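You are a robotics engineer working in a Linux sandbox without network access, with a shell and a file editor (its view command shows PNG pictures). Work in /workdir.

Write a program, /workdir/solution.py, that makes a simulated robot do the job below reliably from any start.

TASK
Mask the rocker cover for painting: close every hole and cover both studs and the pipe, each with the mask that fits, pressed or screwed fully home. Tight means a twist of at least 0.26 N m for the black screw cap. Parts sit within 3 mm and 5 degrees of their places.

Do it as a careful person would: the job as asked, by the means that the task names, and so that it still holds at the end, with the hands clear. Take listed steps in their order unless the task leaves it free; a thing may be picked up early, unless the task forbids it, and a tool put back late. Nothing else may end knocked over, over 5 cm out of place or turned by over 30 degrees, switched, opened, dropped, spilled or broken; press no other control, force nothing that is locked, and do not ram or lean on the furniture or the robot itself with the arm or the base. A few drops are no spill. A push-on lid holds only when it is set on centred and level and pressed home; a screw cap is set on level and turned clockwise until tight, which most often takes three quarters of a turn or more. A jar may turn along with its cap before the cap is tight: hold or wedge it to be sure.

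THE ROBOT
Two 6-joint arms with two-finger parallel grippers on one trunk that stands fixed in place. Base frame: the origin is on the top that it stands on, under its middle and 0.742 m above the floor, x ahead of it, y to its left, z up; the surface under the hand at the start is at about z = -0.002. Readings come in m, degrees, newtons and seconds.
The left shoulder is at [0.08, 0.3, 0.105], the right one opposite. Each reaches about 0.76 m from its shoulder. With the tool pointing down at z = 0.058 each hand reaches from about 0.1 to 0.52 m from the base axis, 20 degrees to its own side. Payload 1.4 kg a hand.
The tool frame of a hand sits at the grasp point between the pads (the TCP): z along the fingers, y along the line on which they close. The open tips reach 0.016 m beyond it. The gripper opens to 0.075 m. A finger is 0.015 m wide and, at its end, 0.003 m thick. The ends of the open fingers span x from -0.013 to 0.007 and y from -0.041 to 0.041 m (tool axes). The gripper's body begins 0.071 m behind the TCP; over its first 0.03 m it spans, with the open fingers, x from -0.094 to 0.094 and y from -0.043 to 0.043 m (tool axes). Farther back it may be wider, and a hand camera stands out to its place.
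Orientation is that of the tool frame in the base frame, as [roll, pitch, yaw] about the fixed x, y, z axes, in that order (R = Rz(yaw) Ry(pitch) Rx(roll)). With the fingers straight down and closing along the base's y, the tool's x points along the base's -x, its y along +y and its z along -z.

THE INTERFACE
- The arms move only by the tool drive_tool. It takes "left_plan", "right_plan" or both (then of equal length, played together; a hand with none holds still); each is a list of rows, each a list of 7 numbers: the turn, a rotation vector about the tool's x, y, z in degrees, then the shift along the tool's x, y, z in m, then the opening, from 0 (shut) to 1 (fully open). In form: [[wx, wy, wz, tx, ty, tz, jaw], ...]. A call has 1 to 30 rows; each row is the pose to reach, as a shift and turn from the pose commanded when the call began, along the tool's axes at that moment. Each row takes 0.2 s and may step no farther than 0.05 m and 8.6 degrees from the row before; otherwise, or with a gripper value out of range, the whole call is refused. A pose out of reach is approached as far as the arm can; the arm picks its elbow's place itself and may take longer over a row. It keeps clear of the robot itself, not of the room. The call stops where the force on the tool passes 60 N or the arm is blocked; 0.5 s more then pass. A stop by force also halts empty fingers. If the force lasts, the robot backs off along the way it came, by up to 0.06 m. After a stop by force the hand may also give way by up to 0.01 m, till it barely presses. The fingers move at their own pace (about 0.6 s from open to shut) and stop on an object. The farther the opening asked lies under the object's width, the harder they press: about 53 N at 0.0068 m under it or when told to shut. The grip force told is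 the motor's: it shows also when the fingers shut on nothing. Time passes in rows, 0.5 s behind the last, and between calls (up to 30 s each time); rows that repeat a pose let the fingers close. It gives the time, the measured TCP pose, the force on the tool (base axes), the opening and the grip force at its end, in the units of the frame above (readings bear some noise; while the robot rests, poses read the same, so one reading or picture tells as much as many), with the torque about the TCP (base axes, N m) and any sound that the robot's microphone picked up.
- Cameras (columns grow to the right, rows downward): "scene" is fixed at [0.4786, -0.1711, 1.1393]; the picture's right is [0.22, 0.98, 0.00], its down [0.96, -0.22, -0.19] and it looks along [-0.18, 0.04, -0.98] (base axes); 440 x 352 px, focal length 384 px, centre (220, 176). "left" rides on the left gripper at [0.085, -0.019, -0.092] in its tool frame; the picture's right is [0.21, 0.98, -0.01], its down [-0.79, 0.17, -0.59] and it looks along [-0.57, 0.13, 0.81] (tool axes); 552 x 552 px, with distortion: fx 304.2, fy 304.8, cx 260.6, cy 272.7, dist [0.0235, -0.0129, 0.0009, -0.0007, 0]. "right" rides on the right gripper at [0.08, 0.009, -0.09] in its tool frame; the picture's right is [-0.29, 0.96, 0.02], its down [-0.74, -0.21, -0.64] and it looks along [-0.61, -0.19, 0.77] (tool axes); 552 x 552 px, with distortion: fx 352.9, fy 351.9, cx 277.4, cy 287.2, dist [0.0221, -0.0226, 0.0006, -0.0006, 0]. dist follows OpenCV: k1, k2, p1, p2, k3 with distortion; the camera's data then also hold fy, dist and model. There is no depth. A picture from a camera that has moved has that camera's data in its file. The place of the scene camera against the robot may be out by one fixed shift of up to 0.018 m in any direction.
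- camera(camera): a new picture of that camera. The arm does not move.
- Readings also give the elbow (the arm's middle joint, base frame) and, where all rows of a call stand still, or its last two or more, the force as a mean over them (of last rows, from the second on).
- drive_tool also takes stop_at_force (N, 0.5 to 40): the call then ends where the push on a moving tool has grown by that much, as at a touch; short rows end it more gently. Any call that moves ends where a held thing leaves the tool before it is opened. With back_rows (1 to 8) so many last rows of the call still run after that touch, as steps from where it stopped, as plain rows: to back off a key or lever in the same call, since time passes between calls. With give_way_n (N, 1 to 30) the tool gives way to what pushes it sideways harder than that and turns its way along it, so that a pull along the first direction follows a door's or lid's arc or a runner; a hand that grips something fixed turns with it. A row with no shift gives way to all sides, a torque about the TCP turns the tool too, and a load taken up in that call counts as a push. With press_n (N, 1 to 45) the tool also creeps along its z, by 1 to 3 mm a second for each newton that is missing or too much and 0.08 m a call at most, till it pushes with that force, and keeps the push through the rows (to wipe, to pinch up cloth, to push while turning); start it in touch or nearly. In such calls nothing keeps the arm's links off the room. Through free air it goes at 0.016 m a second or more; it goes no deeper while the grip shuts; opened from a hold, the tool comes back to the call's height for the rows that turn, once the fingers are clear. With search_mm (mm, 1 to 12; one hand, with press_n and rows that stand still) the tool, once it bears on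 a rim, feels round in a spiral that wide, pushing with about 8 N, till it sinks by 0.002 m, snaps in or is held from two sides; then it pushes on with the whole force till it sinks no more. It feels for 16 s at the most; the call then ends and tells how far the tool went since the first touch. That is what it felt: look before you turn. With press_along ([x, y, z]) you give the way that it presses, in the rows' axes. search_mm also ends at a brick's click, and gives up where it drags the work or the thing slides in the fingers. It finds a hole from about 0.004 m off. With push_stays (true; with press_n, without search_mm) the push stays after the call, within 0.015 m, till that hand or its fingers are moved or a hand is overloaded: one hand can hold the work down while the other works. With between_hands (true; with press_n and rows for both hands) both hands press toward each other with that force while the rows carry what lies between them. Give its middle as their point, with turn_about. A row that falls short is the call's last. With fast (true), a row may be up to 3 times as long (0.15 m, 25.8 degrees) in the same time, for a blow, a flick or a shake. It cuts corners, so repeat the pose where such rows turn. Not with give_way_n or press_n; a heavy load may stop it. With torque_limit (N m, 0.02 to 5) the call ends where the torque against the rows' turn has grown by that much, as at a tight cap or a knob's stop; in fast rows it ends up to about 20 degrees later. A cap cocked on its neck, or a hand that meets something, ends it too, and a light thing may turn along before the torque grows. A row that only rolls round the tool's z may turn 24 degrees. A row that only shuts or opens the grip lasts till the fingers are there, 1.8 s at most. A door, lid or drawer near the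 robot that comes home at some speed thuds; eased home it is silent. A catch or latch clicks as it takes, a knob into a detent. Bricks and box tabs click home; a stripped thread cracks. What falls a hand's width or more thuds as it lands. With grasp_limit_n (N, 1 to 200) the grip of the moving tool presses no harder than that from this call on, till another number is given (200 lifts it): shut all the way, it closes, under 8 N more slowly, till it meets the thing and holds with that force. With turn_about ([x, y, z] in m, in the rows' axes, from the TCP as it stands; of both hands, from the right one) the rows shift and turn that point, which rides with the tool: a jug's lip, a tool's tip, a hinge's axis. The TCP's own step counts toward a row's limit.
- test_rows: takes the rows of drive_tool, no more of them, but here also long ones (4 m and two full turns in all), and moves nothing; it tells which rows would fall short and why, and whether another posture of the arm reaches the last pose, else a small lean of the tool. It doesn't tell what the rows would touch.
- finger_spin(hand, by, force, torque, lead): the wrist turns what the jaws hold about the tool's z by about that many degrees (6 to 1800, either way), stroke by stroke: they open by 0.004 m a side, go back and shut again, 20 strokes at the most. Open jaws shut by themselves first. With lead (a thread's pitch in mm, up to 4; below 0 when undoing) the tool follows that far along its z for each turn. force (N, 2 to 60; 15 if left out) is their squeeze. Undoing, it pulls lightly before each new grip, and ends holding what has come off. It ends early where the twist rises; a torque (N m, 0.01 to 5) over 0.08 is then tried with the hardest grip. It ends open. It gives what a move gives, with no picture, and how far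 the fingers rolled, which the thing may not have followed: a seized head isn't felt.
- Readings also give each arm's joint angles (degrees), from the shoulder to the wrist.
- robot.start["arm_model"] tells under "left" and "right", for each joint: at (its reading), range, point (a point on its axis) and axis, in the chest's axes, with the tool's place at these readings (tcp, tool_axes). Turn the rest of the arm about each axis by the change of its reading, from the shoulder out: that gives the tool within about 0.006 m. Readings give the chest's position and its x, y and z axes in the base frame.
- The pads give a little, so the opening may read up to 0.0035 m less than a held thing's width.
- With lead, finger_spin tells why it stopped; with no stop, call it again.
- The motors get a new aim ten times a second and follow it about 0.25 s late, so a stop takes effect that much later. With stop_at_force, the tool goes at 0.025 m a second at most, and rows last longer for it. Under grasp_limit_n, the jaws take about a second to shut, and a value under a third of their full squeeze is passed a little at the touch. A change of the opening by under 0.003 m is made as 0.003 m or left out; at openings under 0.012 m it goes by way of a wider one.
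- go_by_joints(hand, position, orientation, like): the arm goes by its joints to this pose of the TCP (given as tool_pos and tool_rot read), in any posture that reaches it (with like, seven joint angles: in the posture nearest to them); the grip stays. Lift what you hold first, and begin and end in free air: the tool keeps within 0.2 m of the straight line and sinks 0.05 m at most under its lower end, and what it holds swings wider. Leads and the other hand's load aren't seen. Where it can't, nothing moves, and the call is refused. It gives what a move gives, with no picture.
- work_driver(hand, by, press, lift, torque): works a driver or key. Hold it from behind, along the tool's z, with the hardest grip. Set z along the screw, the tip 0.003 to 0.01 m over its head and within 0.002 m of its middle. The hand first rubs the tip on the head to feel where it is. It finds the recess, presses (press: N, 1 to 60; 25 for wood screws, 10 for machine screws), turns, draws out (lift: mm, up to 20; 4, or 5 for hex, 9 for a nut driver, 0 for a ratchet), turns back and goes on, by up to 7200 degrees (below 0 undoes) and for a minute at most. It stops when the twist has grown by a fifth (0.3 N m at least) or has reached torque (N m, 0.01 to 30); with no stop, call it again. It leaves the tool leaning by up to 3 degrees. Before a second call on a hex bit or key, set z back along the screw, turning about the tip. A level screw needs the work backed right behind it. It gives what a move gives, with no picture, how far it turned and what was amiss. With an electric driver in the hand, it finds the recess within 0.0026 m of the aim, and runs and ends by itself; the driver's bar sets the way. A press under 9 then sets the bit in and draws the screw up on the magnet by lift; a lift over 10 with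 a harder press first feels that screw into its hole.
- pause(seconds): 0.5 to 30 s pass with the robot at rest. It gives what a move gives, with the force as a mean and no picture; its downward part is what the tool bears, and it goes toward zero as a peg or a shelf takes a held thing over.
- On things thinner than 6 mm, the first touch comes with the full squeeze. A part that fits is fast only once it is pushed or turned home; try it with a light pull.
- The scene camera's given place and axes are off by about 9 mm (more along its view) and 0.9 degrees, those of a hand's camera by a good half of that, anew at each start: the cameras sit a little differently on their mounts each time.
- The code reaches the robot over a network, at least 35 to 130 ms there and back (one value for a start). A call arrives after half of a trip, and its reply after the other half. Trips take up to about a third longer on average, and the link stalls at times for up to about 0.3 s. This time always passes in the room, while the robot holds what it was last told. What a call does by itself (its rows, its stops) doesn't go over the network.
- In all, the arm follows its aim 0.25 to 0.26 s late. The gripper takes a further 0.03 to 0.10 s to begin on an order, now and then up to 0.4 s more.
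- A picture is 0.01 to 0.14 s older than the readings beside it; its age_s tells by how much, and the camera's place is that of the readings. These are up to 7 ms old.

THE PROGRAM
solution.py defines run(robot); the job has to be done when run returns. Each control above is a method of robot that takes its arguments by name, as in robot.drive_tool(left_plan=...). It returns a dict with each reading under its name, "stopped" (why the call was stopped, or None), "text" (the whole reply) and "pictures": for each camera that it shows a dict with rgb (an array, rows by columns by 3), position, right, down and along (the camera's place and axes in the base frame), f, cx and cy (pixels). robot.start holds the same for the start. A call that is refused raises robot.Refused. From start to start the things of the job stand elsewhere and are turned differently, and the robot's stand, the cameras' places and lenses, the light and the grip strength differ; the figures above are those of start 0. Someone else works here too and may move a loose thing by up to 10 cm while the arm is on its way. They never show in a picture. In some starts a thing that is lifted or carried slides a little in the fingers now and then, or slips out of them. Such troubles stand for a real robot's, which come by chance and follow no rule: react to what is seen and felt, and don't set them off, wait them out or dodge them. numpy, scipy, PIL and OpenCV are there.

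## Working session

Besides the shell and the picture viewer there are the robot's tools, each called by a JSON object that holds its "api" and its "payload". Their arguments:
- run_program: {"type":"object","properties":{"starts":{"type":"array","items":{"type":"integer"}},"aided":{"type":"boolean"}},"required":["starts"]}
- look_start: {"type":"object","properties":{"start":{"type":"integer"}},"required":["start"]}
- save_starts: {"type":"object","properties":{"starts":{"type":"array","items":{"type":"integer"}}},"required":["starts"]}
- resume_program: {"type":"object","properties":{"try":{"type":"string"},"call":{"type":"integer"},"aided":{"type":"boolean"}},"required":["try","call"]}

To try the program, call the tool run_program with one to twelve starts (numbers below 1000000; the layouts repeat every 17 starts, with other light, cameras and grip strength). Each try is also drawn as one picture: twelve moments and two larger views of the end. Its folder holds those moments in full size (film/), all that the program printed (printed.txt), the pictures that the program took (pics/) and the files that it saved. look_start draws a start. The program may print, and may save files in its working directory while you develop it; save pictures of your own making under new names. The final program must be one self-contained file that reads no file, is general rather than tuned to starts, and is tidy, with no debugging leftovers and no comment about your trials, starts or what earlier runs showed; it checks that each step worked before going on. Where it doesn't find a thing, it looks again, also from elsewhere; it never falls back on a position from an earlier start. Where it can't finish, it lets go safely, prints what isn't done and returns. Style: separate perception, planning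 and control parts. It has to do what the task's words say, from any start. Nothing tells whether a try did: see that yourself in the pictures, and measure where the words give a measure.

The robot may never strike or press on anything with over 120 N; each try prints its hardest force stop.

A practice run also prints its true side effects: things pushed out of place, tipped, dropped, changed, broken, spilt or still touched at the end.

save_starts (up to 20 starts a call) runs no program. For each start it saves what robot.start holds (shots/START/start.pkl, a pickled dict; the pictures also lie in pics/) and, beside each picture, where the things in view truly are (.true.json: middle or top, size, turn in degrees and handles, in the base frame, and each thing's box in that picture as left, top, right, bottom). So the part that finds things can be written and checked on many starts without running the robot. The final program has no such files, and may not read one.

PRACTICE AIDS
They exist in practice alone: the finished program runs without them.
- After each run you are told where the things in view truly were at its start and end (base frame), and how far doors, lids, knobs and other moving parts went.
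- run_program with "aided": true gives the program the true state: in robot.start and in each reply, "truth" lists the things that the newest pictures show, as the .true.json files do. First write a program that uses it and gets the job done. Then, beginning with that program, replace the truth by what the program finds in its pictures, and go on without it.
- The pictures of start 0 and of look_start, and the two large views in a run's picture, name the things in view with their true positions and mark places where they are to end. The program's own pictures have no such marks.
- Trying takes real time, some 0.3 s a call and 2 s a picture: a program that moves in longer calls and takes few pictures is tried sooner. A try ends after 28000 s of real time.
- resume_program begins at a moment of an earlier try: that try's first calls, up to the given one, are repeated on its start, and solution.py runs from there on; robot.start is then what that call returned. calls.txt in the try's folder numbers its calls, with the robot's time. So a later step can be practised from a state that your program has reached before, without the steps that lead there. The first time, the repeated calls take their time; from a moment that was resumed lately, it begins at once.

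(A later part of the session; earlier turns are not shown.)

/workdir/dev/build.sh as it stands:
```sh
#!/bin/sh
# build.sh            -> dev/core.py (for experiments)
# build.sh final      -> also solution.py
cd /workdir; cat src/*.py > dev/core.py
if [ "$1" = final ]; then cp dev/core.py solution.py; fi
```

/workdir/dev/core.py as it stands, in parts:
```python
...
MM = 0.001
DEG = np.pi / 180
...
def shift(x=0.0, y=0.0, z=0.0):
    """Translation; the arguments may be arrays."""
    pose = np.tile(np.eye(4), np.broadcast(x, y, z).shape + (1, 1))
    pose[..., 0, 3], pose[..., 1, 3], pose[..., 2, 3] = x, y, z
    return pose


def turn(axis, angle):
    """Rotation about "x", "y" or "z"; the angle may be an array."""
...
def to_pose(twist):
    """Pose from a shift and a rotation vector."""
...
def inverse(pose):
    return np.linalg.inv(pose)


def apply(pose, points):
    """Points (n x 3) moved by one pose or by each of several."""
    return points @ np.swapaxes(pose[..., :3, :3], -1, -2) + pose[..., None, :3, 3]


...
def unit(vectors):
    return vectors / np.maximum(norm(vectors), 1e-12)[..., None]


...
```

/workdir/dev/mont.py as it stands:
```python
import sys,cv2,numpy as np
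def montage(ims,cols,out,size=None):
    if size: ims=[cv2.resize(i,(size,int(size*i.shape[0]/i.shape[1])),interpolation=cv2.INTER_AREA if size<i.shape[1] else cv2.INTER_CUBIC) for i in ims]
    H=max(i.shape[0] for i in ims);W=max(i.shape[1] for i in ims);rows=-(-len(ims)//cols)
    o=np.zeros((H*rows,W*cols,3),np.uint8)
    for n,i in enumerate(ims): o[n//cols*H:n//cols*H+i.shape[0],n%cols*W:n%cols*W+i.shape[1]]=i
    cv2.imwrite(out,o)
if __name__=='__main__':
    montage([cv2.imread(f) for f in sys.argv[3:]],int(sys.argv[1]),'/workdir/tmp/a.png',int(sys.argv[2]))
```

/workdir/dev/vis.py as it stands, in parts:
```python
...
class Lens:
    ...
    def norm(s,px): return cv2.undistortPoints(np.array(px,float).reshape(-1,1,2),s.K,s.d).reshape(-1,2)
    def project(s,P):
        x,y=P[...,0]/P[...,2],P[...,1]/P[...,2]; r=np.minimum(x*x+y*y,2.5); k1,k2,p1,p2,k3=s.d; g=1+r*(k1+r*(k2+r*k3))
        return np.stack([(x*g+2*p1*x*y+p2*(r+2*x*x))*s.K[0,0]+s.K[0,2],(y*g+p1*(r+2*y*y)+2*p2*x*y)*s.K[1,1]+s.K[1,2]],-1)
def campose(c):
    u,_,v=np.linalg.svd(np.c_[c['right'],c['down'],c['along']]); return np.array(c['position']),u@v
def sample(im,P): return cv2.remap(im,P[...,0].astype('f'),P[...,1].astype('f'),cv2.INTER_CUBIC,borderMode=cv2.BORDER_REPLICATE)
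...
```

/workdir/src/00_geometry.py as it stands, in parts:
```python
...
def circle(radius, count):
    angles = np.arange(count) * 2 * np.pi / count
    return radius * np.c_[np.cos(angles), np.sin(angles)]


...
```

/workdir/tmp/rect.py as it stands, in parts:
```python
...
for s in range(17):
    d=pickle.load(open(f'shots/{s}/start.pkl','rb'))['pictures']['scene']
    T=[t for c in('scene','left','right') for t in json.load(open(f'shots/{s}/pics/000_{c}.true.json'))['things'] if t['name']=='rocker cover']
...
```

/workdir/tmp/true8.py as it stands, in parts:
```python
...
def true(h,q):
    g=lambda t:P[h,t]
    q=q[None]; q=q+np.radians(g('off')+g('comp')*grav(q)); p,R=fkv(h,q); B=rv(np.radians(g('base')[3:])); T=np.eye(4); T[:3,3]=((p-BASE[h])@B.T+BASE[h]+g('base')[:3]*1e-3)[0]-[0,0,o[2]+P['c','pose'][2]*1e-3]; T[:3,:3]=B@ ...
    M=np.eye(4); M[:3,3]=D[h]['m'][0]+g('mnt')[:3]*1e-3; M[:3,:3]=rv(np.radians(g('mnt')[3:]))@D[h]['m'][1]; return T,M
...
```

View /workdir/start0/pics/000_scene.png

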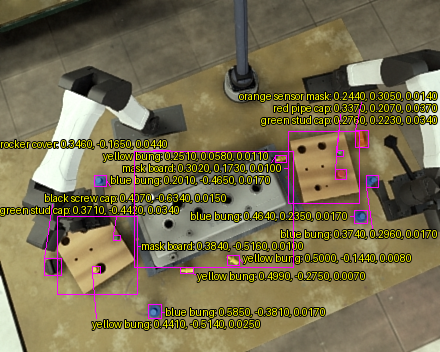

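```bash
cd /workdir; cat tmp/cal.py tmp/true8.py; cat shots/3/pics/000_scene.true.json | head -c 3500; cat solution.py
```

```text
import sys; sys.path.insert(0,'dev')
from vis import *; from probe import mount
from scipy.optimize import least_squares
np.set_printoptions(precision=2,suppress=True,linewidth=200)
ALL=pickle.load(open('tmp/ba.pkl','rb'))
def rv(w): return Rot.from_rotvec(w).as_matrix()
def Rs(ax,a): w=np.zeros((len(a),3)); w[:,ax]=a; return rv(w)
def fkv(h,q,L=np.zeros(4)):
    Z=Rs(2,q[:,0]); p=q[:,1:4].sum(1); f=q[:,1]+q[:,2]+A_FORE
    v=np.stack([L_OFF+L[0]+(L_UP+L[1])*np.sin(q[:,1])+(L_FORE+L[2])*np.sin(f)+(L_WRIST+L[3])*np.sin(p),0*p,(L_UP+L[1])*np.cos(q[:,1])+(L_FORE+L[2])*np.cos(f)+(L_WRIST+L[3])*np.cos(p)],1)
    R=Z@Rs(1,p)@Rs(0,q[:,4])@Rs(2,q[:,5]); return BASE[h]+np.einsum('nij,nj->ni',Z,v)+R@TCP_OFF,R
def grav(q):
    def U(q):
        p=q[:,1:4].sum(1); f=q[:,1]+q[:,2]+A_FORE; e=L_UP*np.cos(q[:,1]); w=e+L_FORE*np.cos(f); 
        return 9.81*(1.2*e/2+0.9*(e+w)/2+0.45*(w+0.05*np.cos(p))+1.0*(w+0.074*np.cos(p)+0.05*np.cos(p)*np.cos(q[:,4])))
    return -np.stack([(U(q+np.eye(6)[i]*1e-5)-U(q))/1e-5 for i in range(6)],1)
def fit(run,terms,show=False):
    st,V,H=ALL[run]; o,Rc,k=V[0]['frame']; D={}
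    for h in ('right','left'):
        W=[v for v in V if v['cam']==h and v['good']>=6]; q=np.array([picq(v['pic'],mount(st,h),h) for v in W]); qc=np.array([v['tag'][2] for v in W])
        D[h]=dict(q=q,e=qc-q,g=grav(q),p=np.array([v['nom'][0]+v['x'][:3] for v in W]),R=np.array([rv(v['x'][3:])@v['nom'][1] for v in W]),m=mount(st,h),dq=np.diff(q,axis=0,prepend=q[:1]))
    names=[('c','pose',5)]+[(h,t,6) for h in D for t in ['off','mnt']+terms]
    def unpack(x):
        P={};i=0
        for h,t,n in names: P[h,t]=x[i:i+n]; i+=n
        return P
    def errs(x):
        P=unpack(x); c=P['c','pose']; out={}
        for h,d in D.items():
            g=lambda t:P.get((h,t),np.zeros(6))
            q=d['q']+np.radians(g('off')+g('comp')*d['g']+g('bl')*np.tanh(d['e']/0.003)+g('lag')*np.degrees(d['e'])+g('gain')*(d['q']-d['q'].mean(0))+g('gs')*np.tanh(d['g']/0.05)+g('sin')*np.sin(d['q'])+g('cos')*np.cos(d['q']))
            p,R=fkv(h,q,g('len')*1e-3); B=rv(np.radians(g('base')[3:])); p=(p-BASE[h])@B.T+BASE[h]+g('base')[:3]*1e-3; R=B@R
            pc=p+R@(d['m'][0]+g('mnt')[:3]*1e-3); RC=R@rv(np.radians(g('mnt')[3:]))@d['m'][1]
            Q=Rc@rz(np.radians(c[3])); pt=o+c[:3]*1e-3+d['p']@Q.T*k*(1+c[4]/1000); Rt=Q@d['R']
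            out[h]=np.c_[((pt+0.2*Rt[:,:,2])-(pc+0.2*RC[:,:,2]))*1000,np.degrees(Rot.from_matrix(Rt@RC.transpose(0,2,1)).as_rotvec())]
        return out
    sig=np.concatenate([[.4,.4,2,.3,1]]+[np.full(n,5.) for _,_,n in names[1:]])
    s=least_squares(lambda x:np.r_[(np.vstack(list(errs(x).values()))/[.3,.3,.3,.1,.1,.1]).ravel(),x/sig],np.zeros(len(sig)),loss='soft_l1',f_scale=3)
    E=errs(s.x); print(run,terms,*[np.sqrt((e**2).mean(0)) for e in E.values()])
    if show:
        for a,b in unpack(s.x).items(): print('    ',a,b)
    return D,E
if __name__=='__main__':
  for run in ALL:
    for t in ([],['comp'],['comp','bl'],['comp','lag'],['comp','gain'],['comp','gs'],['comp','len'],['comp','base'],['comp','sin','cos']): fit(run,t,t==['comp'])
# true camera poses of run 008 from the offline fit of run 006 (same start)
import sys; sys.path.insert(0,'tmp')
import cal; from cal import *
src=open('tmp/cal.py').read().replace('return D,E','return D,unpack(s.x)').split("if __name__")[0]; exec(src)
D,P=fit('006_start3',['comp','base','bl','lag'])
st,V=views('008_start3'); o,Rc,k=ALL['006_start3'][1][0]['frame']
def true(h,q):
    g=lambda t:P[h,t]
    q=q[None]; q=q+np.radians(g('off')+g('comp')*grav(q)); p,R=fkv(h,q); B=rv(np.radians(g('base')[3:])); T=np.eye(4); T[:3,3]=((p-BASE[h])@B.T+BASE[h]+g('base')[:3]*1e-3)[0]-[0,0,o[2]+P['c','pose'][2]*1e-3]; T[:3,:3]=B@R[0]
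    M=np.eye(4); M[:3,3]=D[h]['m'][0]+g('mnt')[:3]*1e-3; M[:3,:3]=rv(np.radians(g('mnt')[3:]))@D[h]['m'][1]; return T,M
for v in V:
    h=v['cam']; T,M=true(h,picq(v['pic'],D[h]['m'],h)); v['T']=T@M; v['M']=M; v['Tr']=true('right',ik('right',*pose(v['state'],'right')))[0]
pickle.dump((k,V),open('tmp/v8.pkl','wb')); print(k)
from mont import montage
ims=[]
for i,ax in ((1,0),(4,1),(2,1)):
    v=V[i]; a,b=np.meshgrid(np.arange(720)/3-120,np.arange(540)/3-150); Pt=np.zeros(a.shape+(3,)); Pt[...,ax]=a/1000; Pt[...,2]=b/1000
    X=np.linalg.inv(v['T'])@v['Tr']; uv=Lens(v['pic']).project(Pt@X[:3,:3].T+X[:3,3]); im=(255*(sample(v['pic']['rgb'],uv)[...,::-1]/255.)**0.5).astype('u1').copy()
    for g in range(0,720,60): im[::3,g]=(0,255,0)
    for g in range(30,540,60): im[g,::3]=(0,255,0)
    cv2.circle(im,(360,450),3,(0,0,255),-1); ims.append(im); print(np.linalg.inv(X)[:3,3])
montage(ims,2,'tmp/a.png')
{"time_s": 0.0, "things": [{"name": "blue bung", "centre": [0.191, -0.038, 0.01], "size": [0.031, 0.031, 0.034], "yaw": -10.0, "tilt": 0, "foot_top_z": [-0.007, 0.027], "box": [212, 127, 221, 136]}, {"name": "blue bung", "centre": [0.34, -0.379, 0.01], "size": [0.031, 0.031, 0.034], "yaw": 156.0, "tilt": 0, "foot_top_z": [-0.007, 0.027]}, {"name": "blue bung", "centre": [0.219, 0.218, 0.01], "size": [0.031, 0.031, 0.034], "yaw": 6.0, "tilt": 0, "foot_top_z": [-0.007, 0.027], "box": [277, 171, 287, 180]}, {"name": "blue bung", "centre": [0.209, 0.438, 0.01], "size": [0.031, 0.031, 0.034], "yaw": 142.0, "tilt": 0, "foot_top_z": [-0.007, 0.027], "box": [342, 201, 352, 211]}, {"name": "yellow bung", "centre": [0.477, -0.14, 0.001], "size": [0.017, 0.017, 0.032], "yaw": 23.0, "tilt": 99, "foot_top_z": [-0.011, 0.013], "box": [139, 186, 148, 195]}, {"name": "yellow bung", "centre": [0.481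, 0.564, 0.001], "size": [0.017, 0.017, 0.032], "yaw": 137.0, "tilt": 99, "foot_top_z": [-0.011, 0.013], "box": [344, 300, 350, 312]}, {"name": "yellow bung", "centre": [0.465, -0.362, 0.001], "size": [0.017, 0.017, 0.032], "yaw": -132.0, "tilt": 99, "foot_top_z": [-0.011, 0.013], "box": [83, 151, 92, 158]}, {"name": "yellow bung", "centre": [0.483, 0.51, 0.001], "size": [0.017, 0.017, 0.032], "yaw": 151.0, "tilt": 99, "foot_top_z": [-0.011, 0.014], "box": [324, 294, 335, 302]}, {"name": "green stud cap", "centre": [0.415, -0.204, 0.025], "size": [0.013, 0.013, 0.022], "yaw": -166.0, "tilt": 0, "foot_top_z": [0.014, 0.036]}, {"name": "green stud cap", "centre": [0.432, 0.47, 0.025], "size": [0.013, 0.013, 0.022], "yaw": -148.0, "tilt": 0, "foot_top_z": [0.014, 0.036]}, {"name": "red pipe cap", "centre": [0.482, 0.434, 0.028], "size": [0.021, 0.021, 0.027], "yaw": -99.0, "tilt": 0, "foot_top_z": [0.014, 0.041], "box": [304, 279, 312, 287]}, {"name": "black screw cap", "centre": [0.485, -0.083, 0.008], "size": [0.041, 0.041, 0.031], "yaw": 158.0, "tilt": 0, "foot_top_z": [-0.007, 0.023], "box": [150, 194, 163, 207]}, {"name": "orange sensor mask", "centre": [0.597, 0.203, 0.007], "size": [0.051, 0.028, 0.031], "yaw": 81.0, "tilt": 30, "foot_top_z": [-0.021, 0.034], "box": [210, 270, 227, 286]}, {"name": "mask board", "centre": [0.428, -0.263, 0.004], "size": [0.148, 0.167, 0.022], "yaw": 86.0, "tilt": 0, "foot_top_z": [-0.007, 0.014], "box": [84, 127, 154, 192]}, {"name": "mask board", "centre": [0.419, 0.412, 0.004], "size": [0.148, 0.167, 0.022], "yaw": 78.0, "tilt": 0, "foot_top_z": [-0.007, 0.014], "box": [272, 224, 347, 300]}, {"name": "rocker cover", "centre": [0.37, 0.108, 0.034], "size": [0.384, 0.179, 0.069], "yaw": 82.0, "tilt": 0, "foot_top_z": [0.0, 0.069], "box":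 [165, 145, 294, 258]}]}import sys,os,time
sys.path.insert(0,'/workdir/dev')
from probe import *
def run(robot):
    L=Log(robot); arms={h:Arm(L,h) for h in ('right','left')}; rng=np.random.default_rng(1); A,B=arms['right'],arms['left']
    try:
        for h,a in arms.items(): a.go(*fk(h,park(h)))
        mnt={h:mount(robot.start,h) for h in arms}
        Q=lookat('left',mnt['left'],np.array([0.36,0.17,0.27]),[0.36,-0.15,0.27]); jmove(B,Q[0],4)
        for yaw,jaw in ((0,1),(0,.15),(90,1),(90,.15),(-70,.15),(45,.15)):
            R=down(yaw); q=ik('right',np.array([0.36,-0.15,0.13])+R@[0.02,0,0],R); print(np.degrees(q)); A.jaw=jaw; L.tag=('grip',yaw,jaw); jmove(A,q,4); L.camera(camera='left')
        A.jaw=1
        for h,a in arms.items(): jmove(a,park(h))
        for h,a in arms.items():
            jmove(a,ik(h,np.array([0.33,0.0,0.13]) if h=='right' else np.array([0.35,0.15,0.13]),down(55*SIDE[h],10)),4)
            for jaw in (1,.75,.5,.25,0.16,0,1):
                L.tag=('finger',h,jaw); a.line(jaw=jaw,hold=3); L.camera(camera=h)
            jmove(a,park(h))
        T=robot.start['truth']
        for h,xy in (('right',(0.34,-0.379)),('right',(.465,-.362)),('right',(.485,-.083)),('right',(.415,-.204)),('left',(.482,.434)),('left',(.597,.203)),('left',(.209,.438)),('left',(.481,.564))):
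            t=min(T,key=lambda t:np.linalg.norm(np.array(t['centre'][:2])-xy)); a=arms[h]; n=0
            for it in range(4000):
                el=np.radians(rng.uniform(20,50) if n<5 and it<2500 else rng.uniform(45,85)); az=rng.uniform(0,6.28); c=np.array(t['centre'])+np.array([np.cos(el)*np.cos(az),np.cos(el)*np.sin(az),np.sin(el)])*rng.uniform(0.17,0.3)
                Q=lookat(h,mnt[h],c,np.array(t['centre'])+rng.normal(0,0.04,3))
                if not Q: continue
                q=Q[rng.integers(len(Q))]; p,R=fk(h,q); u=(R@mnt[h][1]).T@(t['centre']-c)
                if u[1]/u[2]>-0.05 or pathlow(h,ik(h,a.p,a.R),q)<0.095 or np.linalg.norm((p-BASE[h])[:2])<0.17 or np.linalg.norm((c-BASE[h])[:2])<0.15: continue
                L.tag=('part',h,q,t); jmove(a,q,2); L.camera(camera=h); n+=1
                if n==8: break
            print(t['name'],n)
    finally: L.save()
```

```bash
cd /workdir; cat tmp/crops.py; python3 tmp/crops.py | tail -3; python3 -c "
import cv2; print(cv2.imread('tmp/a.png').shape)"
```

```text
import cv2, json, numpy as np, collections
C=collections.defaultdict(list)
for s in range(20):
    for c in ('left','right'):
        im=cv2.imread(f'shots/{s}/pics/000_{c}.png')
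        for t in json.load(open(f'shots/{s}/pics/000_{c}.true.json'))['things']:
            if 'box' not in t: continue
            l,tp,r,b=t['box']; h=max(r-l,b-tp)*0.65; cx=(l+r)/2; cy=(tp+b)/2
            M=np.array([[80/h,0,80-cx*80/h],[0,80/h,80-cy*80/h]])
            C[t['name']].append((h,cv2.warpAffine(im,M,(160,160),flags=cv2.INTER_CUBIC)))
rows=[]
for n,l in C.items():
    if n in('mask board','rocker cover'):continue
    l.sort(key=lambda a:-a[0]); r=[i for _,i in l[:8]]
    while len(r)<8:r.append(np.zeros((160,160,3),np.uint8))
    rows.append(np.hstack(r))
cv2.imwrite('tmp/a.png',np.vstack(rows))
(960, 1280, 3)
```

View /workdir/tmp/a.png

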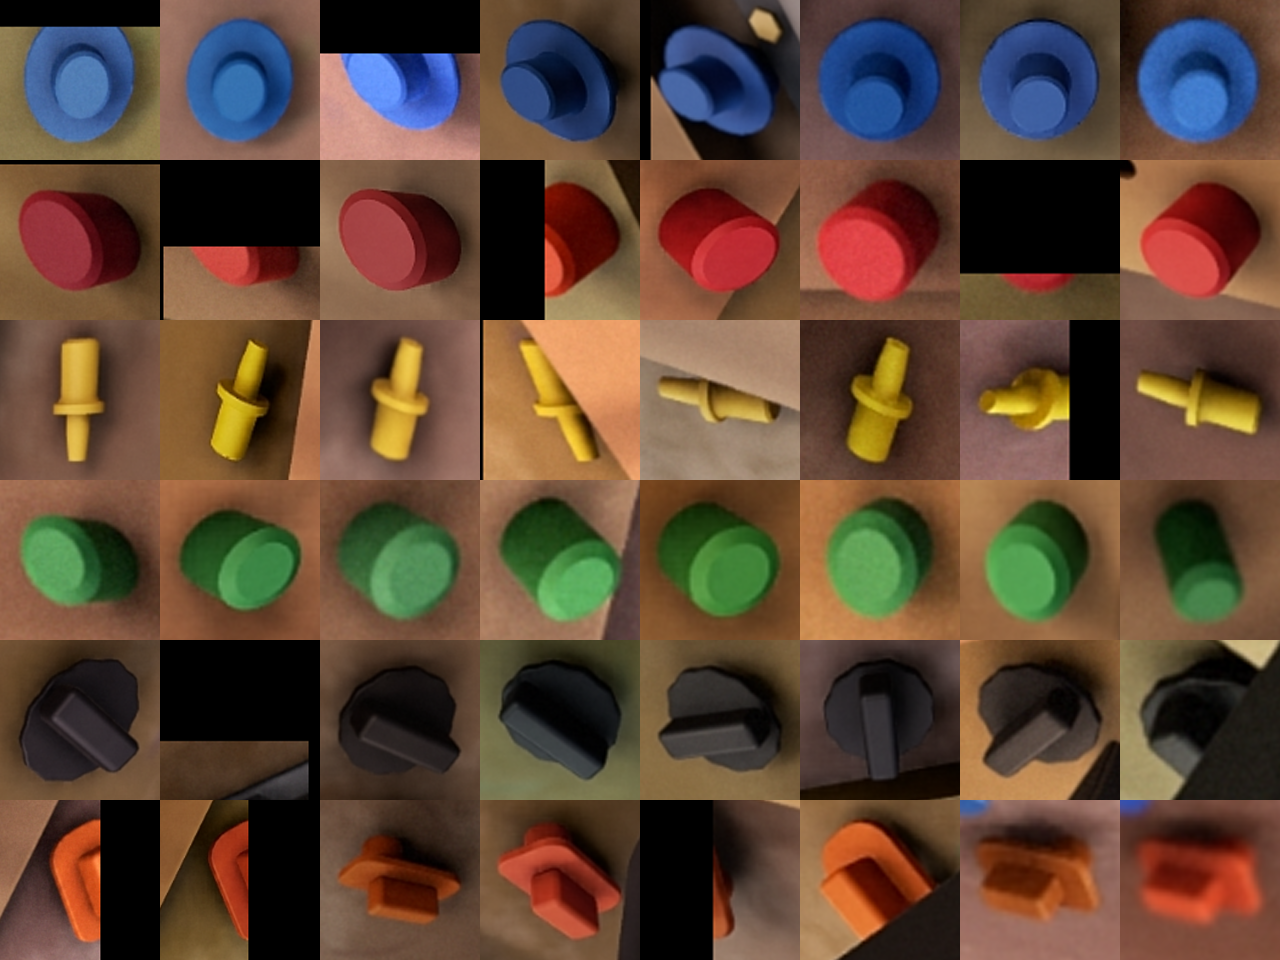

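```bash
cd /workdir; cat > tmp/s1.py <<'E'
import sys,pickle; sys.path.insert(0,'dev')
from vis import *; from mont import montage
k,V=pickle.load(open('tmp/v8.pkl','rb'))
ims=[v['pic']['rgb'][...,::-1] for v in V if v['tag'][0]=='finger' and v['tag'][2] in(0.5,0.16,0)]
montage(ims,3,'tmp/b.png',460)
E
python3 tmp/s1.py
```

```text
(no output)
```

View /workdir/tmp/b.png

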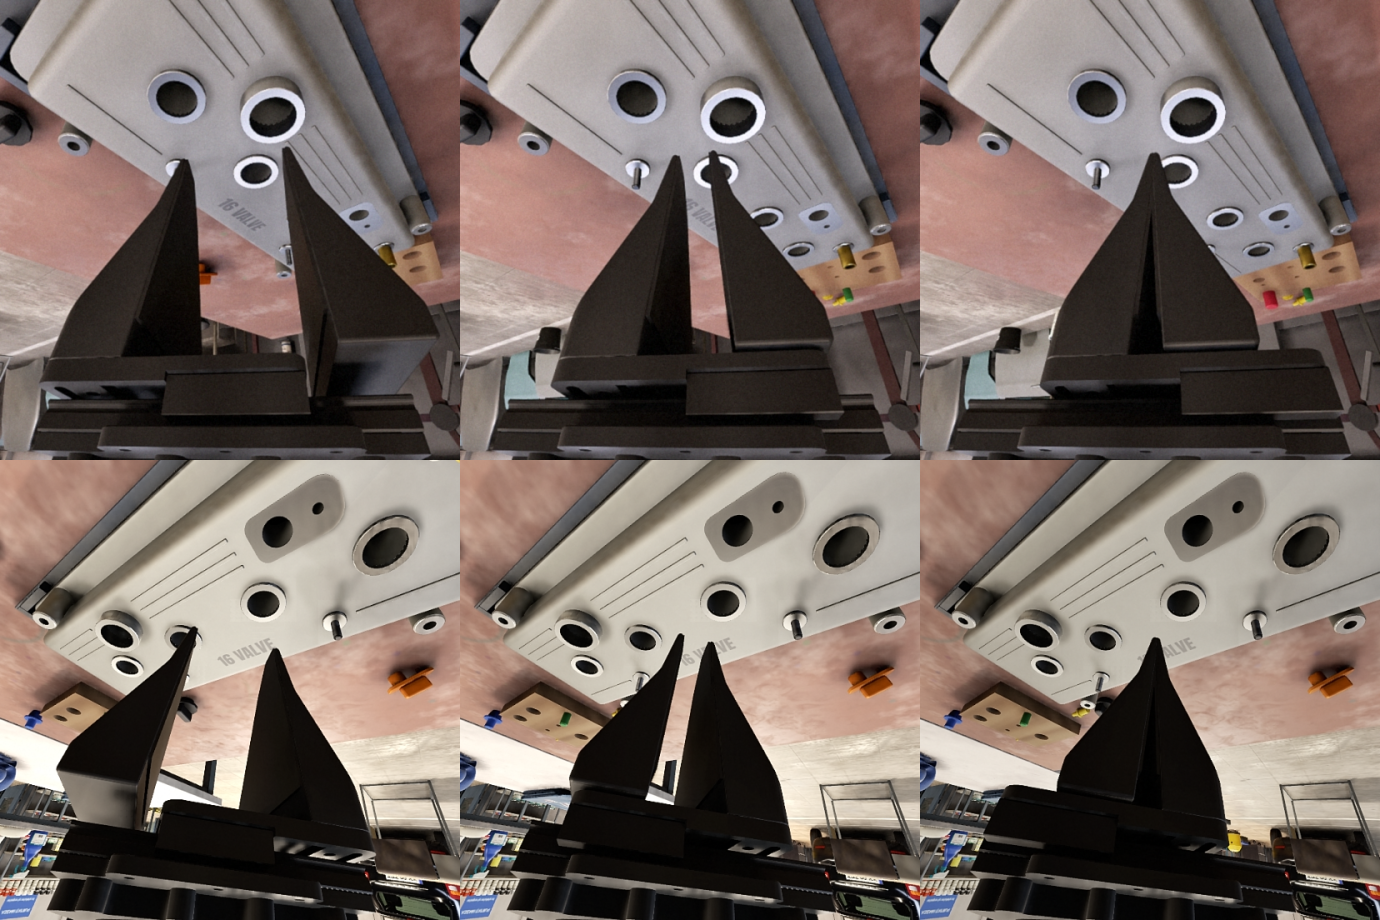

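```bash
cd /workdir; cat > tmp/s2.py <<'E'
import sys,pickle; sys.path.insert(0,'dev')
from vis import *; from mont import montage
k,V=pickle.load(open('tmp/v8.pkl','rb'))
ims=[]
for v in V:
    if v['tag'][0]!='part': continue
    t=v['tag'][3]; c=np.array(t['centre'])+[0,0,0.007]; T=v['T']; z=c-T[:3,3]; z/=np.linalg.norm(z); x=np.cross(z,[0,0,1]); x/=np.linalg.norm(x); y=np.cross(z,x)
    a,b=np.meshgrid(np.arange(180)-90,np.arange(180)-90); P=c+(a[...,None]*x+b[...,None]*y)/3000
    im=sample(v['pic']['rgb'],Lens(v['pic']).project((P-T[:3,3])@T[:3,:3]))[...,::-1].copy(); cv2.circle(im,(90,90),1,(255,255,255),-1); ims.append(im)
print(len(ims)); montage(ims,8,'tmp/a.png')
E
python3 tmp/s2.py
```

```text
64
```

View /workdir/tmp/a.png

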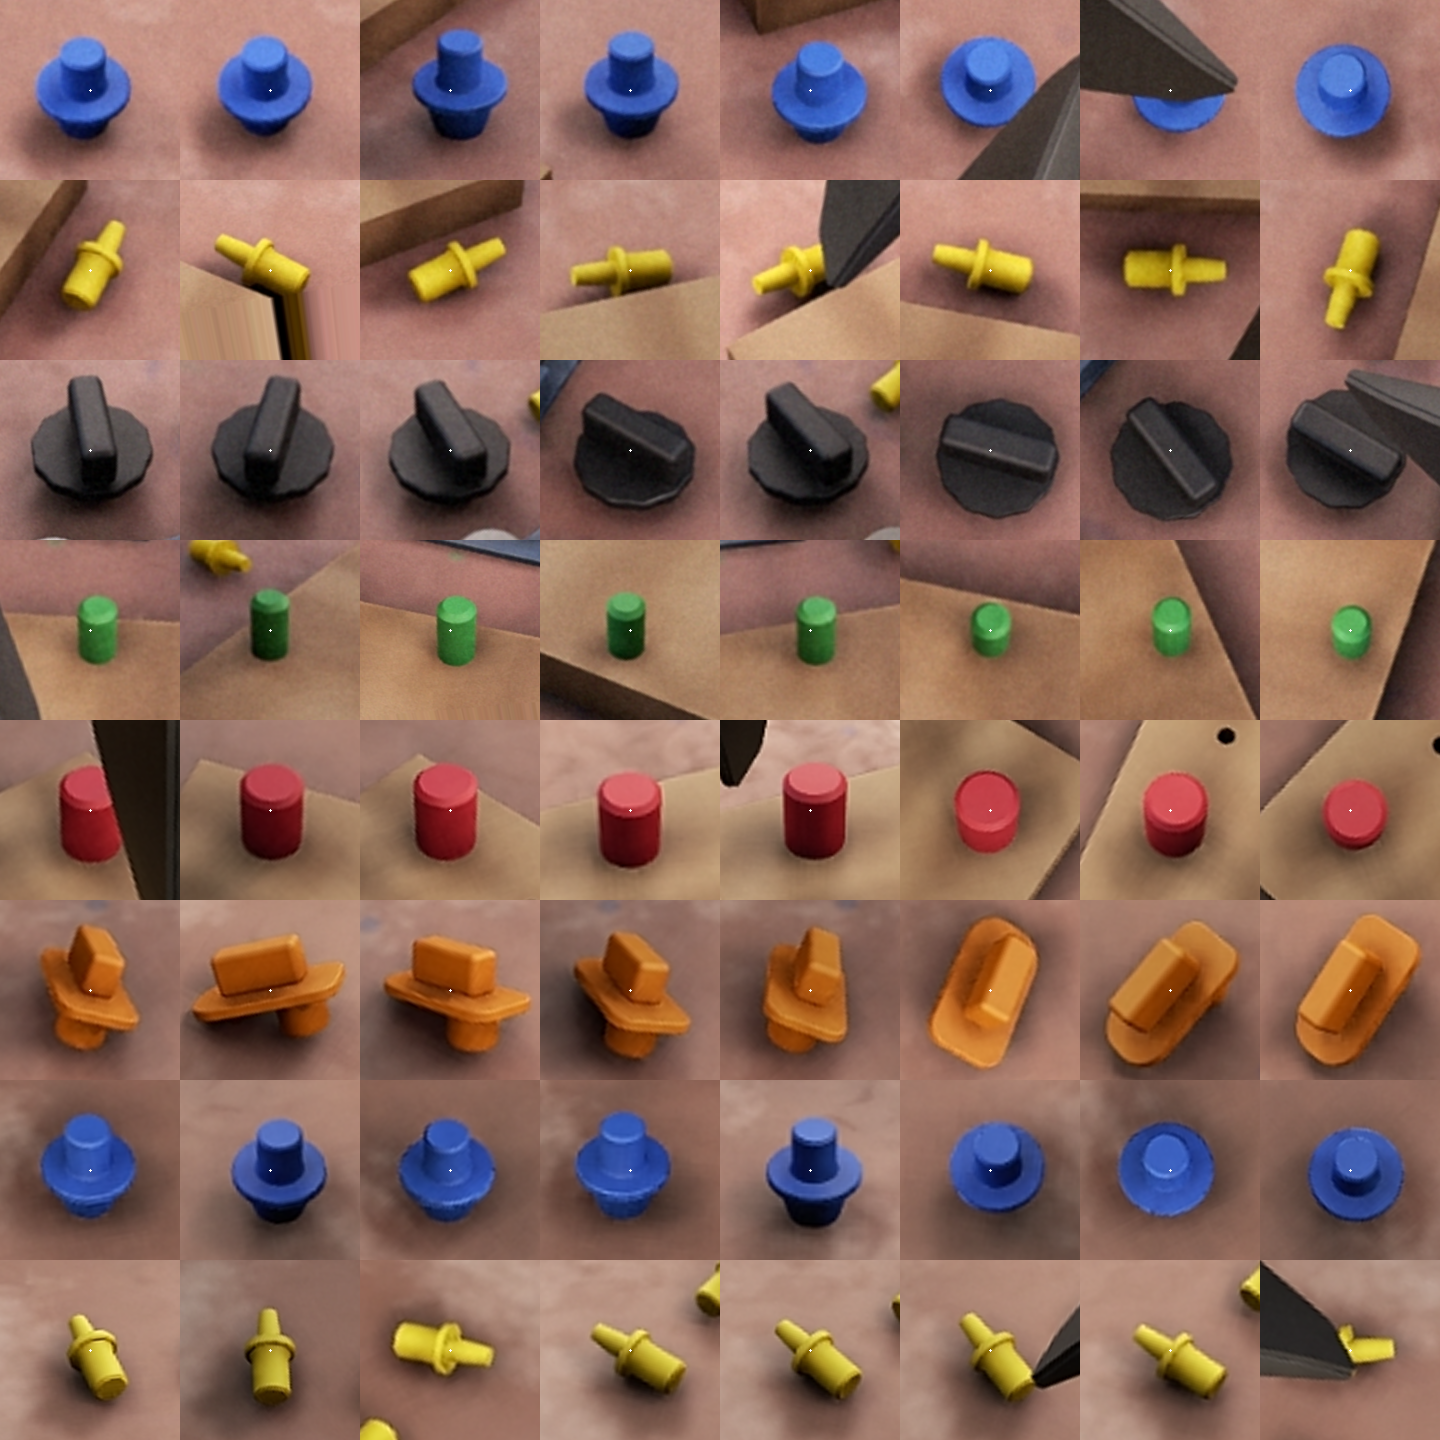

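```bash
cd /workdir; cat > src/10_models.py <<'E'
# ======================================================================================
# Models of the things and of the robot (figures in millimetres at nominal size)
# ======================================================================================

def lathe(*rings, x=0.0, count=24):
    """Corners of a convex round solid, from (radius, height) pairs."""
    return MM * np.vstack([np.c_[circle(r, count) + [x, 0], np.full(count, z)] for r, z in rings])


def bar(length, width, low, high, bevel):
    """Corners of a block with bevelled edges."""
    x, y = length / 2, width / 2
    corners = [(x - bevel, y - bevel, high)]
    corners += [(x - a, y - b, z) for z in (low, high - bevel) for a, b in ((bevel, 0), (0, bevel))]
    return MM * np.vstack([np.array(corners) * [a, b, 1] for a in (-1, 1) for b in (-1, 1)])


E
cat > tmp/dims.py <<'E'
import sys,pickle; sys.path.insert(0,'dev')
from core import *; import vis; from mont import montage
from scipy.optimize import least_squares
np.set_printoptions(precision=2,suppress=True,linewidth=200)
k,V=pickle.load(open('tmp/v8.pkl','rb')); V=[v for v in V if v['tag'][0]=='part']
def bung(p): r0,r1,h1,rf,tf,rk0,rk1,H,c=p; return [lathe((r0,0),(r1,h1)),lathe((rf,h1),(rf,h1+tf)),lathe((rk0,h1+tf),(rk1,H-c),(rk1-c,H))]
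def cap(p): r0,r1,H,c=p; return [lathe((r0,0),(r1,H-c),(r1-c,H))]
def black(p): r,h1,rf,tf,l,w,H,b,a=p; return [lathe((r,0),(r,h1)),apply(turn('z',a*DEG),lathe((rf,h1),(rf,h1+tf),count=12)),bar(l,w,h1+tf,H,b)]
def orange(p):
    r0,r1,h1,tf,L,W,ra,rb,l,w,H,b,xh,rp,zp=p
    return [lathe((r0,0),(r1,h1),x=-12),lathe((rp,zp),(2.5,h1),x=12),np.vstack([lathe((r,h1),(r,h1+tf),x=s*(L/2-r))+[0,t*(W/2-r)*MM,0] for s,r in((-1,ra),(1,rb)) for t in(-1,1)]),bar(l,w,h1+tf,H,b)+[xh*MM,0,0]]
def outline(sol,T,v):
    X=inverse(v['T'])@T; L=vis.Lens(v['pic']); H=[]; out=[]; o=0
    for s in sol:
        uv=L.project(apply(X,s*k))+v['d']; i=cv2.convexHull(uv.astype('f'),returnPoints=False)[:,0]; H.append((uv[i],i+o)); o+=len(s)
    for n,(uv,i) in enumerate(H):
        e=np.roll(uv,-1,0)-uv; l=norm(e); c=np.r_[0,np.cumsum(l)]; s=np.arange(0,c[-1],1.5); j=np.searchsorted(c,s,'right')-1; f=(s-c[j])/l[j]; P=uv[j]+f[:,None]*e[j]; N=unit(e[j])[:,::-1]*[1,-1]
        ok=np.array([all(cv2.pointPolygonTest(h.astype('f'),tuple(map(float,p+N[m])),True)<-1 for a,(h,_) in enumerate(H) if a!=n) for m,p in enumerate(P)])
        out.append((P[ok],N[ok],i[j][ok],np.roll(i,-1)[j][ok],f[ok]))
    return [np.concatenate(a) for a in zip(*out)]
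def fg(v,name):
    rgb=v['pic']['rgb'].astype('f'); h,s,val=cv2.split(cv2.cvtColor(cv2.GaussianBlur(rgb,(0,0),0.8)/255,cv2.COLOR_RGB2HSV))
    if name=='black': return ((s<0.25)&(val<0.35)|(val<0.08)).astype('f')
    c,w,m=dict(blue=(220,25,.45),yellow=(52,10,.6),green=(115,45,.4),red=(355,12,.45),orange=(25,10,.65))[name]; return ((abs((h-c+180)%360-180)<w)&(s>m)).astype('f')
ims=[]
for n,(name,f,p0,use) in enumerate([('blue',bung,[9,11.7,15,16,3,7.5,7.5,35,1],[0,1,2,3,4,7]),('yellow',bung,[3,4,14,8.5,3,6,6,33,1],[0,2,5,6,7]),('black',black,[13,10,21,5,38,11,31,1.5,0],[0,1,2,3,4,5]),('green',cap,[6.5,6.5,22,2],range(8)),('red',cap,[10.5,10.5,27,2],range(1,8)),('orange',orange,[8,8.5,13,3,52,28,7,12,30,12,32,1.5,0,2.5,3],range(8)),('blue',bung,[9,11.7,15,16,3,7.5,7.5,35,1],range(8)),('yellow',bung,[3,4,14,8.5,3,6,6,33,1],range(7))]):
    W=[V[n*8+i] for i in use]; t=W[0]['tag'][3]; p0=np.array(p0,float); p=p0.copy(); Hh=np.vstack(f(p))[:,2].max()*k
    for v in W: v['d']=np.zeros(2); v['fg']=cv2.GaussianBlur(fg(v,name),(0,0),0.7); v['im']=cv2.GaussianBlur(v['pic']['rgb'].astype('f'),(0,0),0.6)
    def iou(T):
        s=0
        for v in W:
            m=np.zeros((552,552),'u1')
            for so in f(p): cv2.fillConvexPoly(m,cv2.convexHull(vis.Lens(v['pic']).project(apply(inverse(v['T'])@T,so*k)).round().astype('i')),1)
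            s+=v['fg'][m>0].mean()
        return s
    C=shift(*(np.array(t['centre'])+[0,0,0.007])); tl=t['tilt']*DEG
    if name=='orange': c=[C@turn('z',a*DEG)@turn('y',tl)@turn('z',(t['yaw']-a+b)*DEG) for a in range(0,360,20) for b in(0,180)]
    else: c=[C@turn('z',a*DEG)@turn('y',tl) for a in range(0,360,10)]
    T=max([a@shift(z=-Hh/2) for a in c],key=iou)
    for it in range(10):
        E=[]
        for v in W:
            P,N,a,b,w=outline(f(p),T,v); R=(7 if it<3 else 4); ts=np.arange(-R,R+.01,0.25); G=P[:,None]+N[:,None]*ts[:,None]; S=vis.sample(v['im'],G); F=np.clip(vis.sample(v['fg'],G),0,1)
            g=norm(np.gradient(S,axis=1)); sc=g[:,8:-8]*F[:,:-16]*(1-F[:,16:]); i=sc.argmax(1)+8
            for _ in range(4): r=np.arange(len(i)); i=np.clip(i+np.argmax([g[r,i-1],g[r,i],g[r,i+1]],0)-1,1,len(ts)-2)
            ok=sc.max(1)>0.3; E.append(((P+N*ts[i,None])[ok],N[ok],a[ok],b[ok],w[ok,None]))
        def res(x):
            pts=np.vstack(f(p+x[6:6+len(p)]))*k; TT=T@to_pose(x[:6]*[MM,MM,MM,DEG,DEG,DEG]); D=x[6+len(p):].reshape(-1,2); r=[x[:6]*0.1,(p+x[6:6+len(p)]-p0)*(100 if it<4 else 0.3)]
            for v,(Q,N,a,b,w),d in zip(W,E,D): r+=[((vis.Lens(v['pic']).project(apply(inverse(v['T'])@TT,pts[a]*(1-w)+pts[b]*w))+v['d']+d-Q)*N).sum(1),(v['d']+d)*0.3]
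            return np.concatenate(r)
        s=least_squares(res,np.zeros(6+len(p)+2*len(W)),loss='soft_l1',f_scale=0.5,max_nfev=8); x=s.x; T=T@to_pose(x[:6]*[MM,MM,MM,DEG,DEG,DEG]); p=p+x[6:6+len(p)]
        for v,d in zip(W,x[6+len(p):].reshape(-1,2)): v['d']=v['d']+d
    print(name,p,'rms',np.median(abs(s.fun))*1.48,'centre err',((T@shift(z=Hh/2))[:3,3]-C[:3,3])*1000,'tilt',np.degrees(np.arccos(T[2,2])), 'down',-T[2,:3])
    for v in W[:4]:
        P,N,*_=outline(f(p),T,v); c=P.mean(0); z=110/abs(P-c).max(); im=cv2.warpAffine(v['pic']['rgb'][...,::-1],np.c_[np.eye(2)*z,120-z*c],(240,240),flags=cv2.INTER_CUBIC)
        for q in (P-c)*z+120: im[int(round(q[1])),int(round(q[0]))]=255
        ims.append(im)
montage(ims[:24],6,'tmp/a.png')
E
sh dev/build.sh; time python3 tmp/dims.py
```

```text
blue [ 8.78 13.78 16.8  15.84  1.29  7.27  7.28 34.67  0.88] rms 0.3990598886289517 centre err [ 1.95 -1.9   1.64] tilt 0.562709646480694 down [-0.    0.01 -1.  ]
yellow [ 2.64  4.02 13.55  7.55  2.45  5.62  5.75 31.86  1.55] rms 0.45475616602117896 centre err [ 4.77 -0.9   7.93] tilt 98.75952983343218 down [ 0.95 -0.28  0.15]
black [14.03 10.24 20.97  2.23 37.13 11.46 28.93  1.95  3.08] rms 0.682125461411017 centre err [-0.26  0.4   5.09] tilt 0.2260380013375882 down [ 0. -0. -1.]
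green [ 6.39  6.39 21.64  2.21] rms 0.33948898242491127 centre err [ 2.03 -1.27  1.88] tilt 1.0144037642347514 down [-0.01  0.02 -1.  ]
red [10.45 10.52 25.69  0.79] rms 0.23704408170584057 centre err [-1.27 -0.25  0.29] tilt 0.06443386671153127 down [ 0.  0. -1.]
orange [ 7.81  9.4  12.68  3.63 52.26 27.75  6.89 12.41 26.71  8.32 28.47 -1.44 -0.55  0.49  4.8 ] rms 0.41162799460489286 centre err [ 2.14  2.27 -1.68] tilt 30.369612148388594 down [ 0.34 -0.37 -0.86]
blue [ 8.68 14.43 18.33 15.9   0.4   8.23  7.09 34.3  -0.18] rms 0.38457027784166187 centre err [-0.54 -1.7   0.62] tilt 0.9605511833467234 down [ 0.02  0.   -1.  ]
yellow [ 2.19  4.8  13.9   6.79  3.26  6.12  5.8  30.59 -0.47] rms 0.654947796558376 centre err [ 0.71 -1.43 -2.77] tilt 96.28897061909801 down [0.99 0.1  0.11]
real	0m13.599s
user	0m23.875s
sys	0m0.573s
```

View /workdir/tmp/a.png

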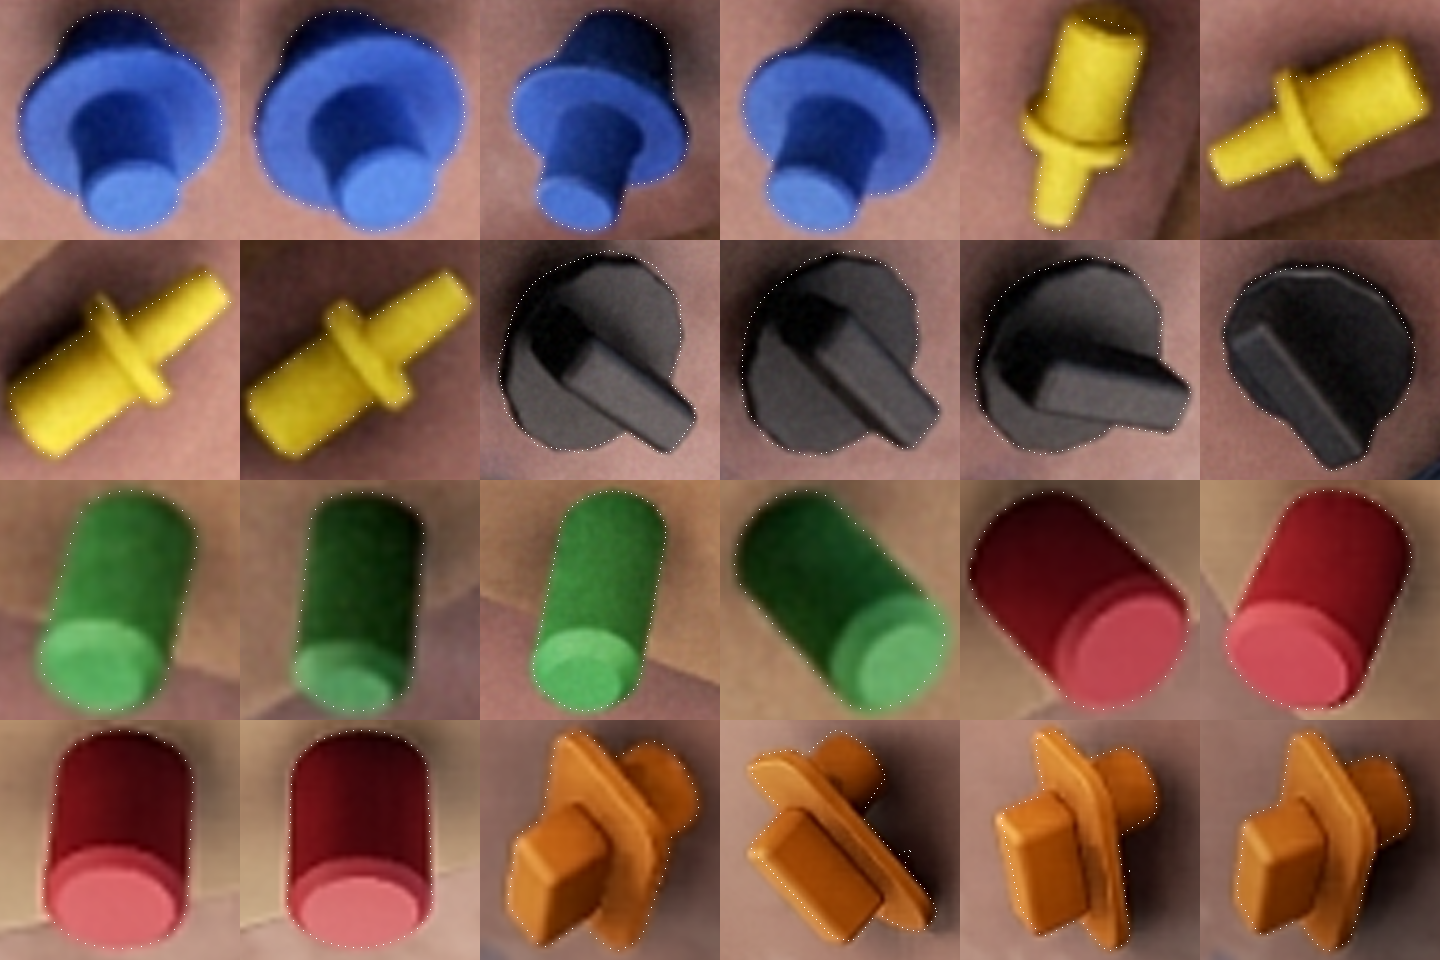

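```bash
cd /workdir; cat > tmp/s3.py <<'E'
import sys,pickle,json; sys.path.insert(0,'dev')
from core import *; import vis; from mont import montage
ims=[]
for s in range(17):
    st=pickle.load(open(f'shots/{s}/start.pkl','rb')); c=st['pictures']['scene']; p,R=vis.campose(c); T=json.load(open(f'shots/{s}/pics/000_scene.true.json'))['things']
    for t in T:
        if t['name']!='mask board': continue
        k=t['size'][1]/0.17; a,b=np.meshgrid(np.arange(200)-100,100-np.arange(200)); P=np.stack([a,b,0*a+11],-1)*1.1*k*MM@vis.rz(t['yaw']*DEG).T+t['centre']
        im=vis.sample(c['rgb'],vis.Lens(c).project((P-p)@R))[...,::-1].copy(); cv2.putText(im,f"{s} {t['size'][0]/k*1000:.0f} {t['size'][2]/k*1000:.0f}",(0,12),0,0.45,(255,255,255)); ims.append(im)
montage(ims[:32],8,'tmp/a.png',175)
E
python3 tmp/s3.py
```

```text
(no output)
```

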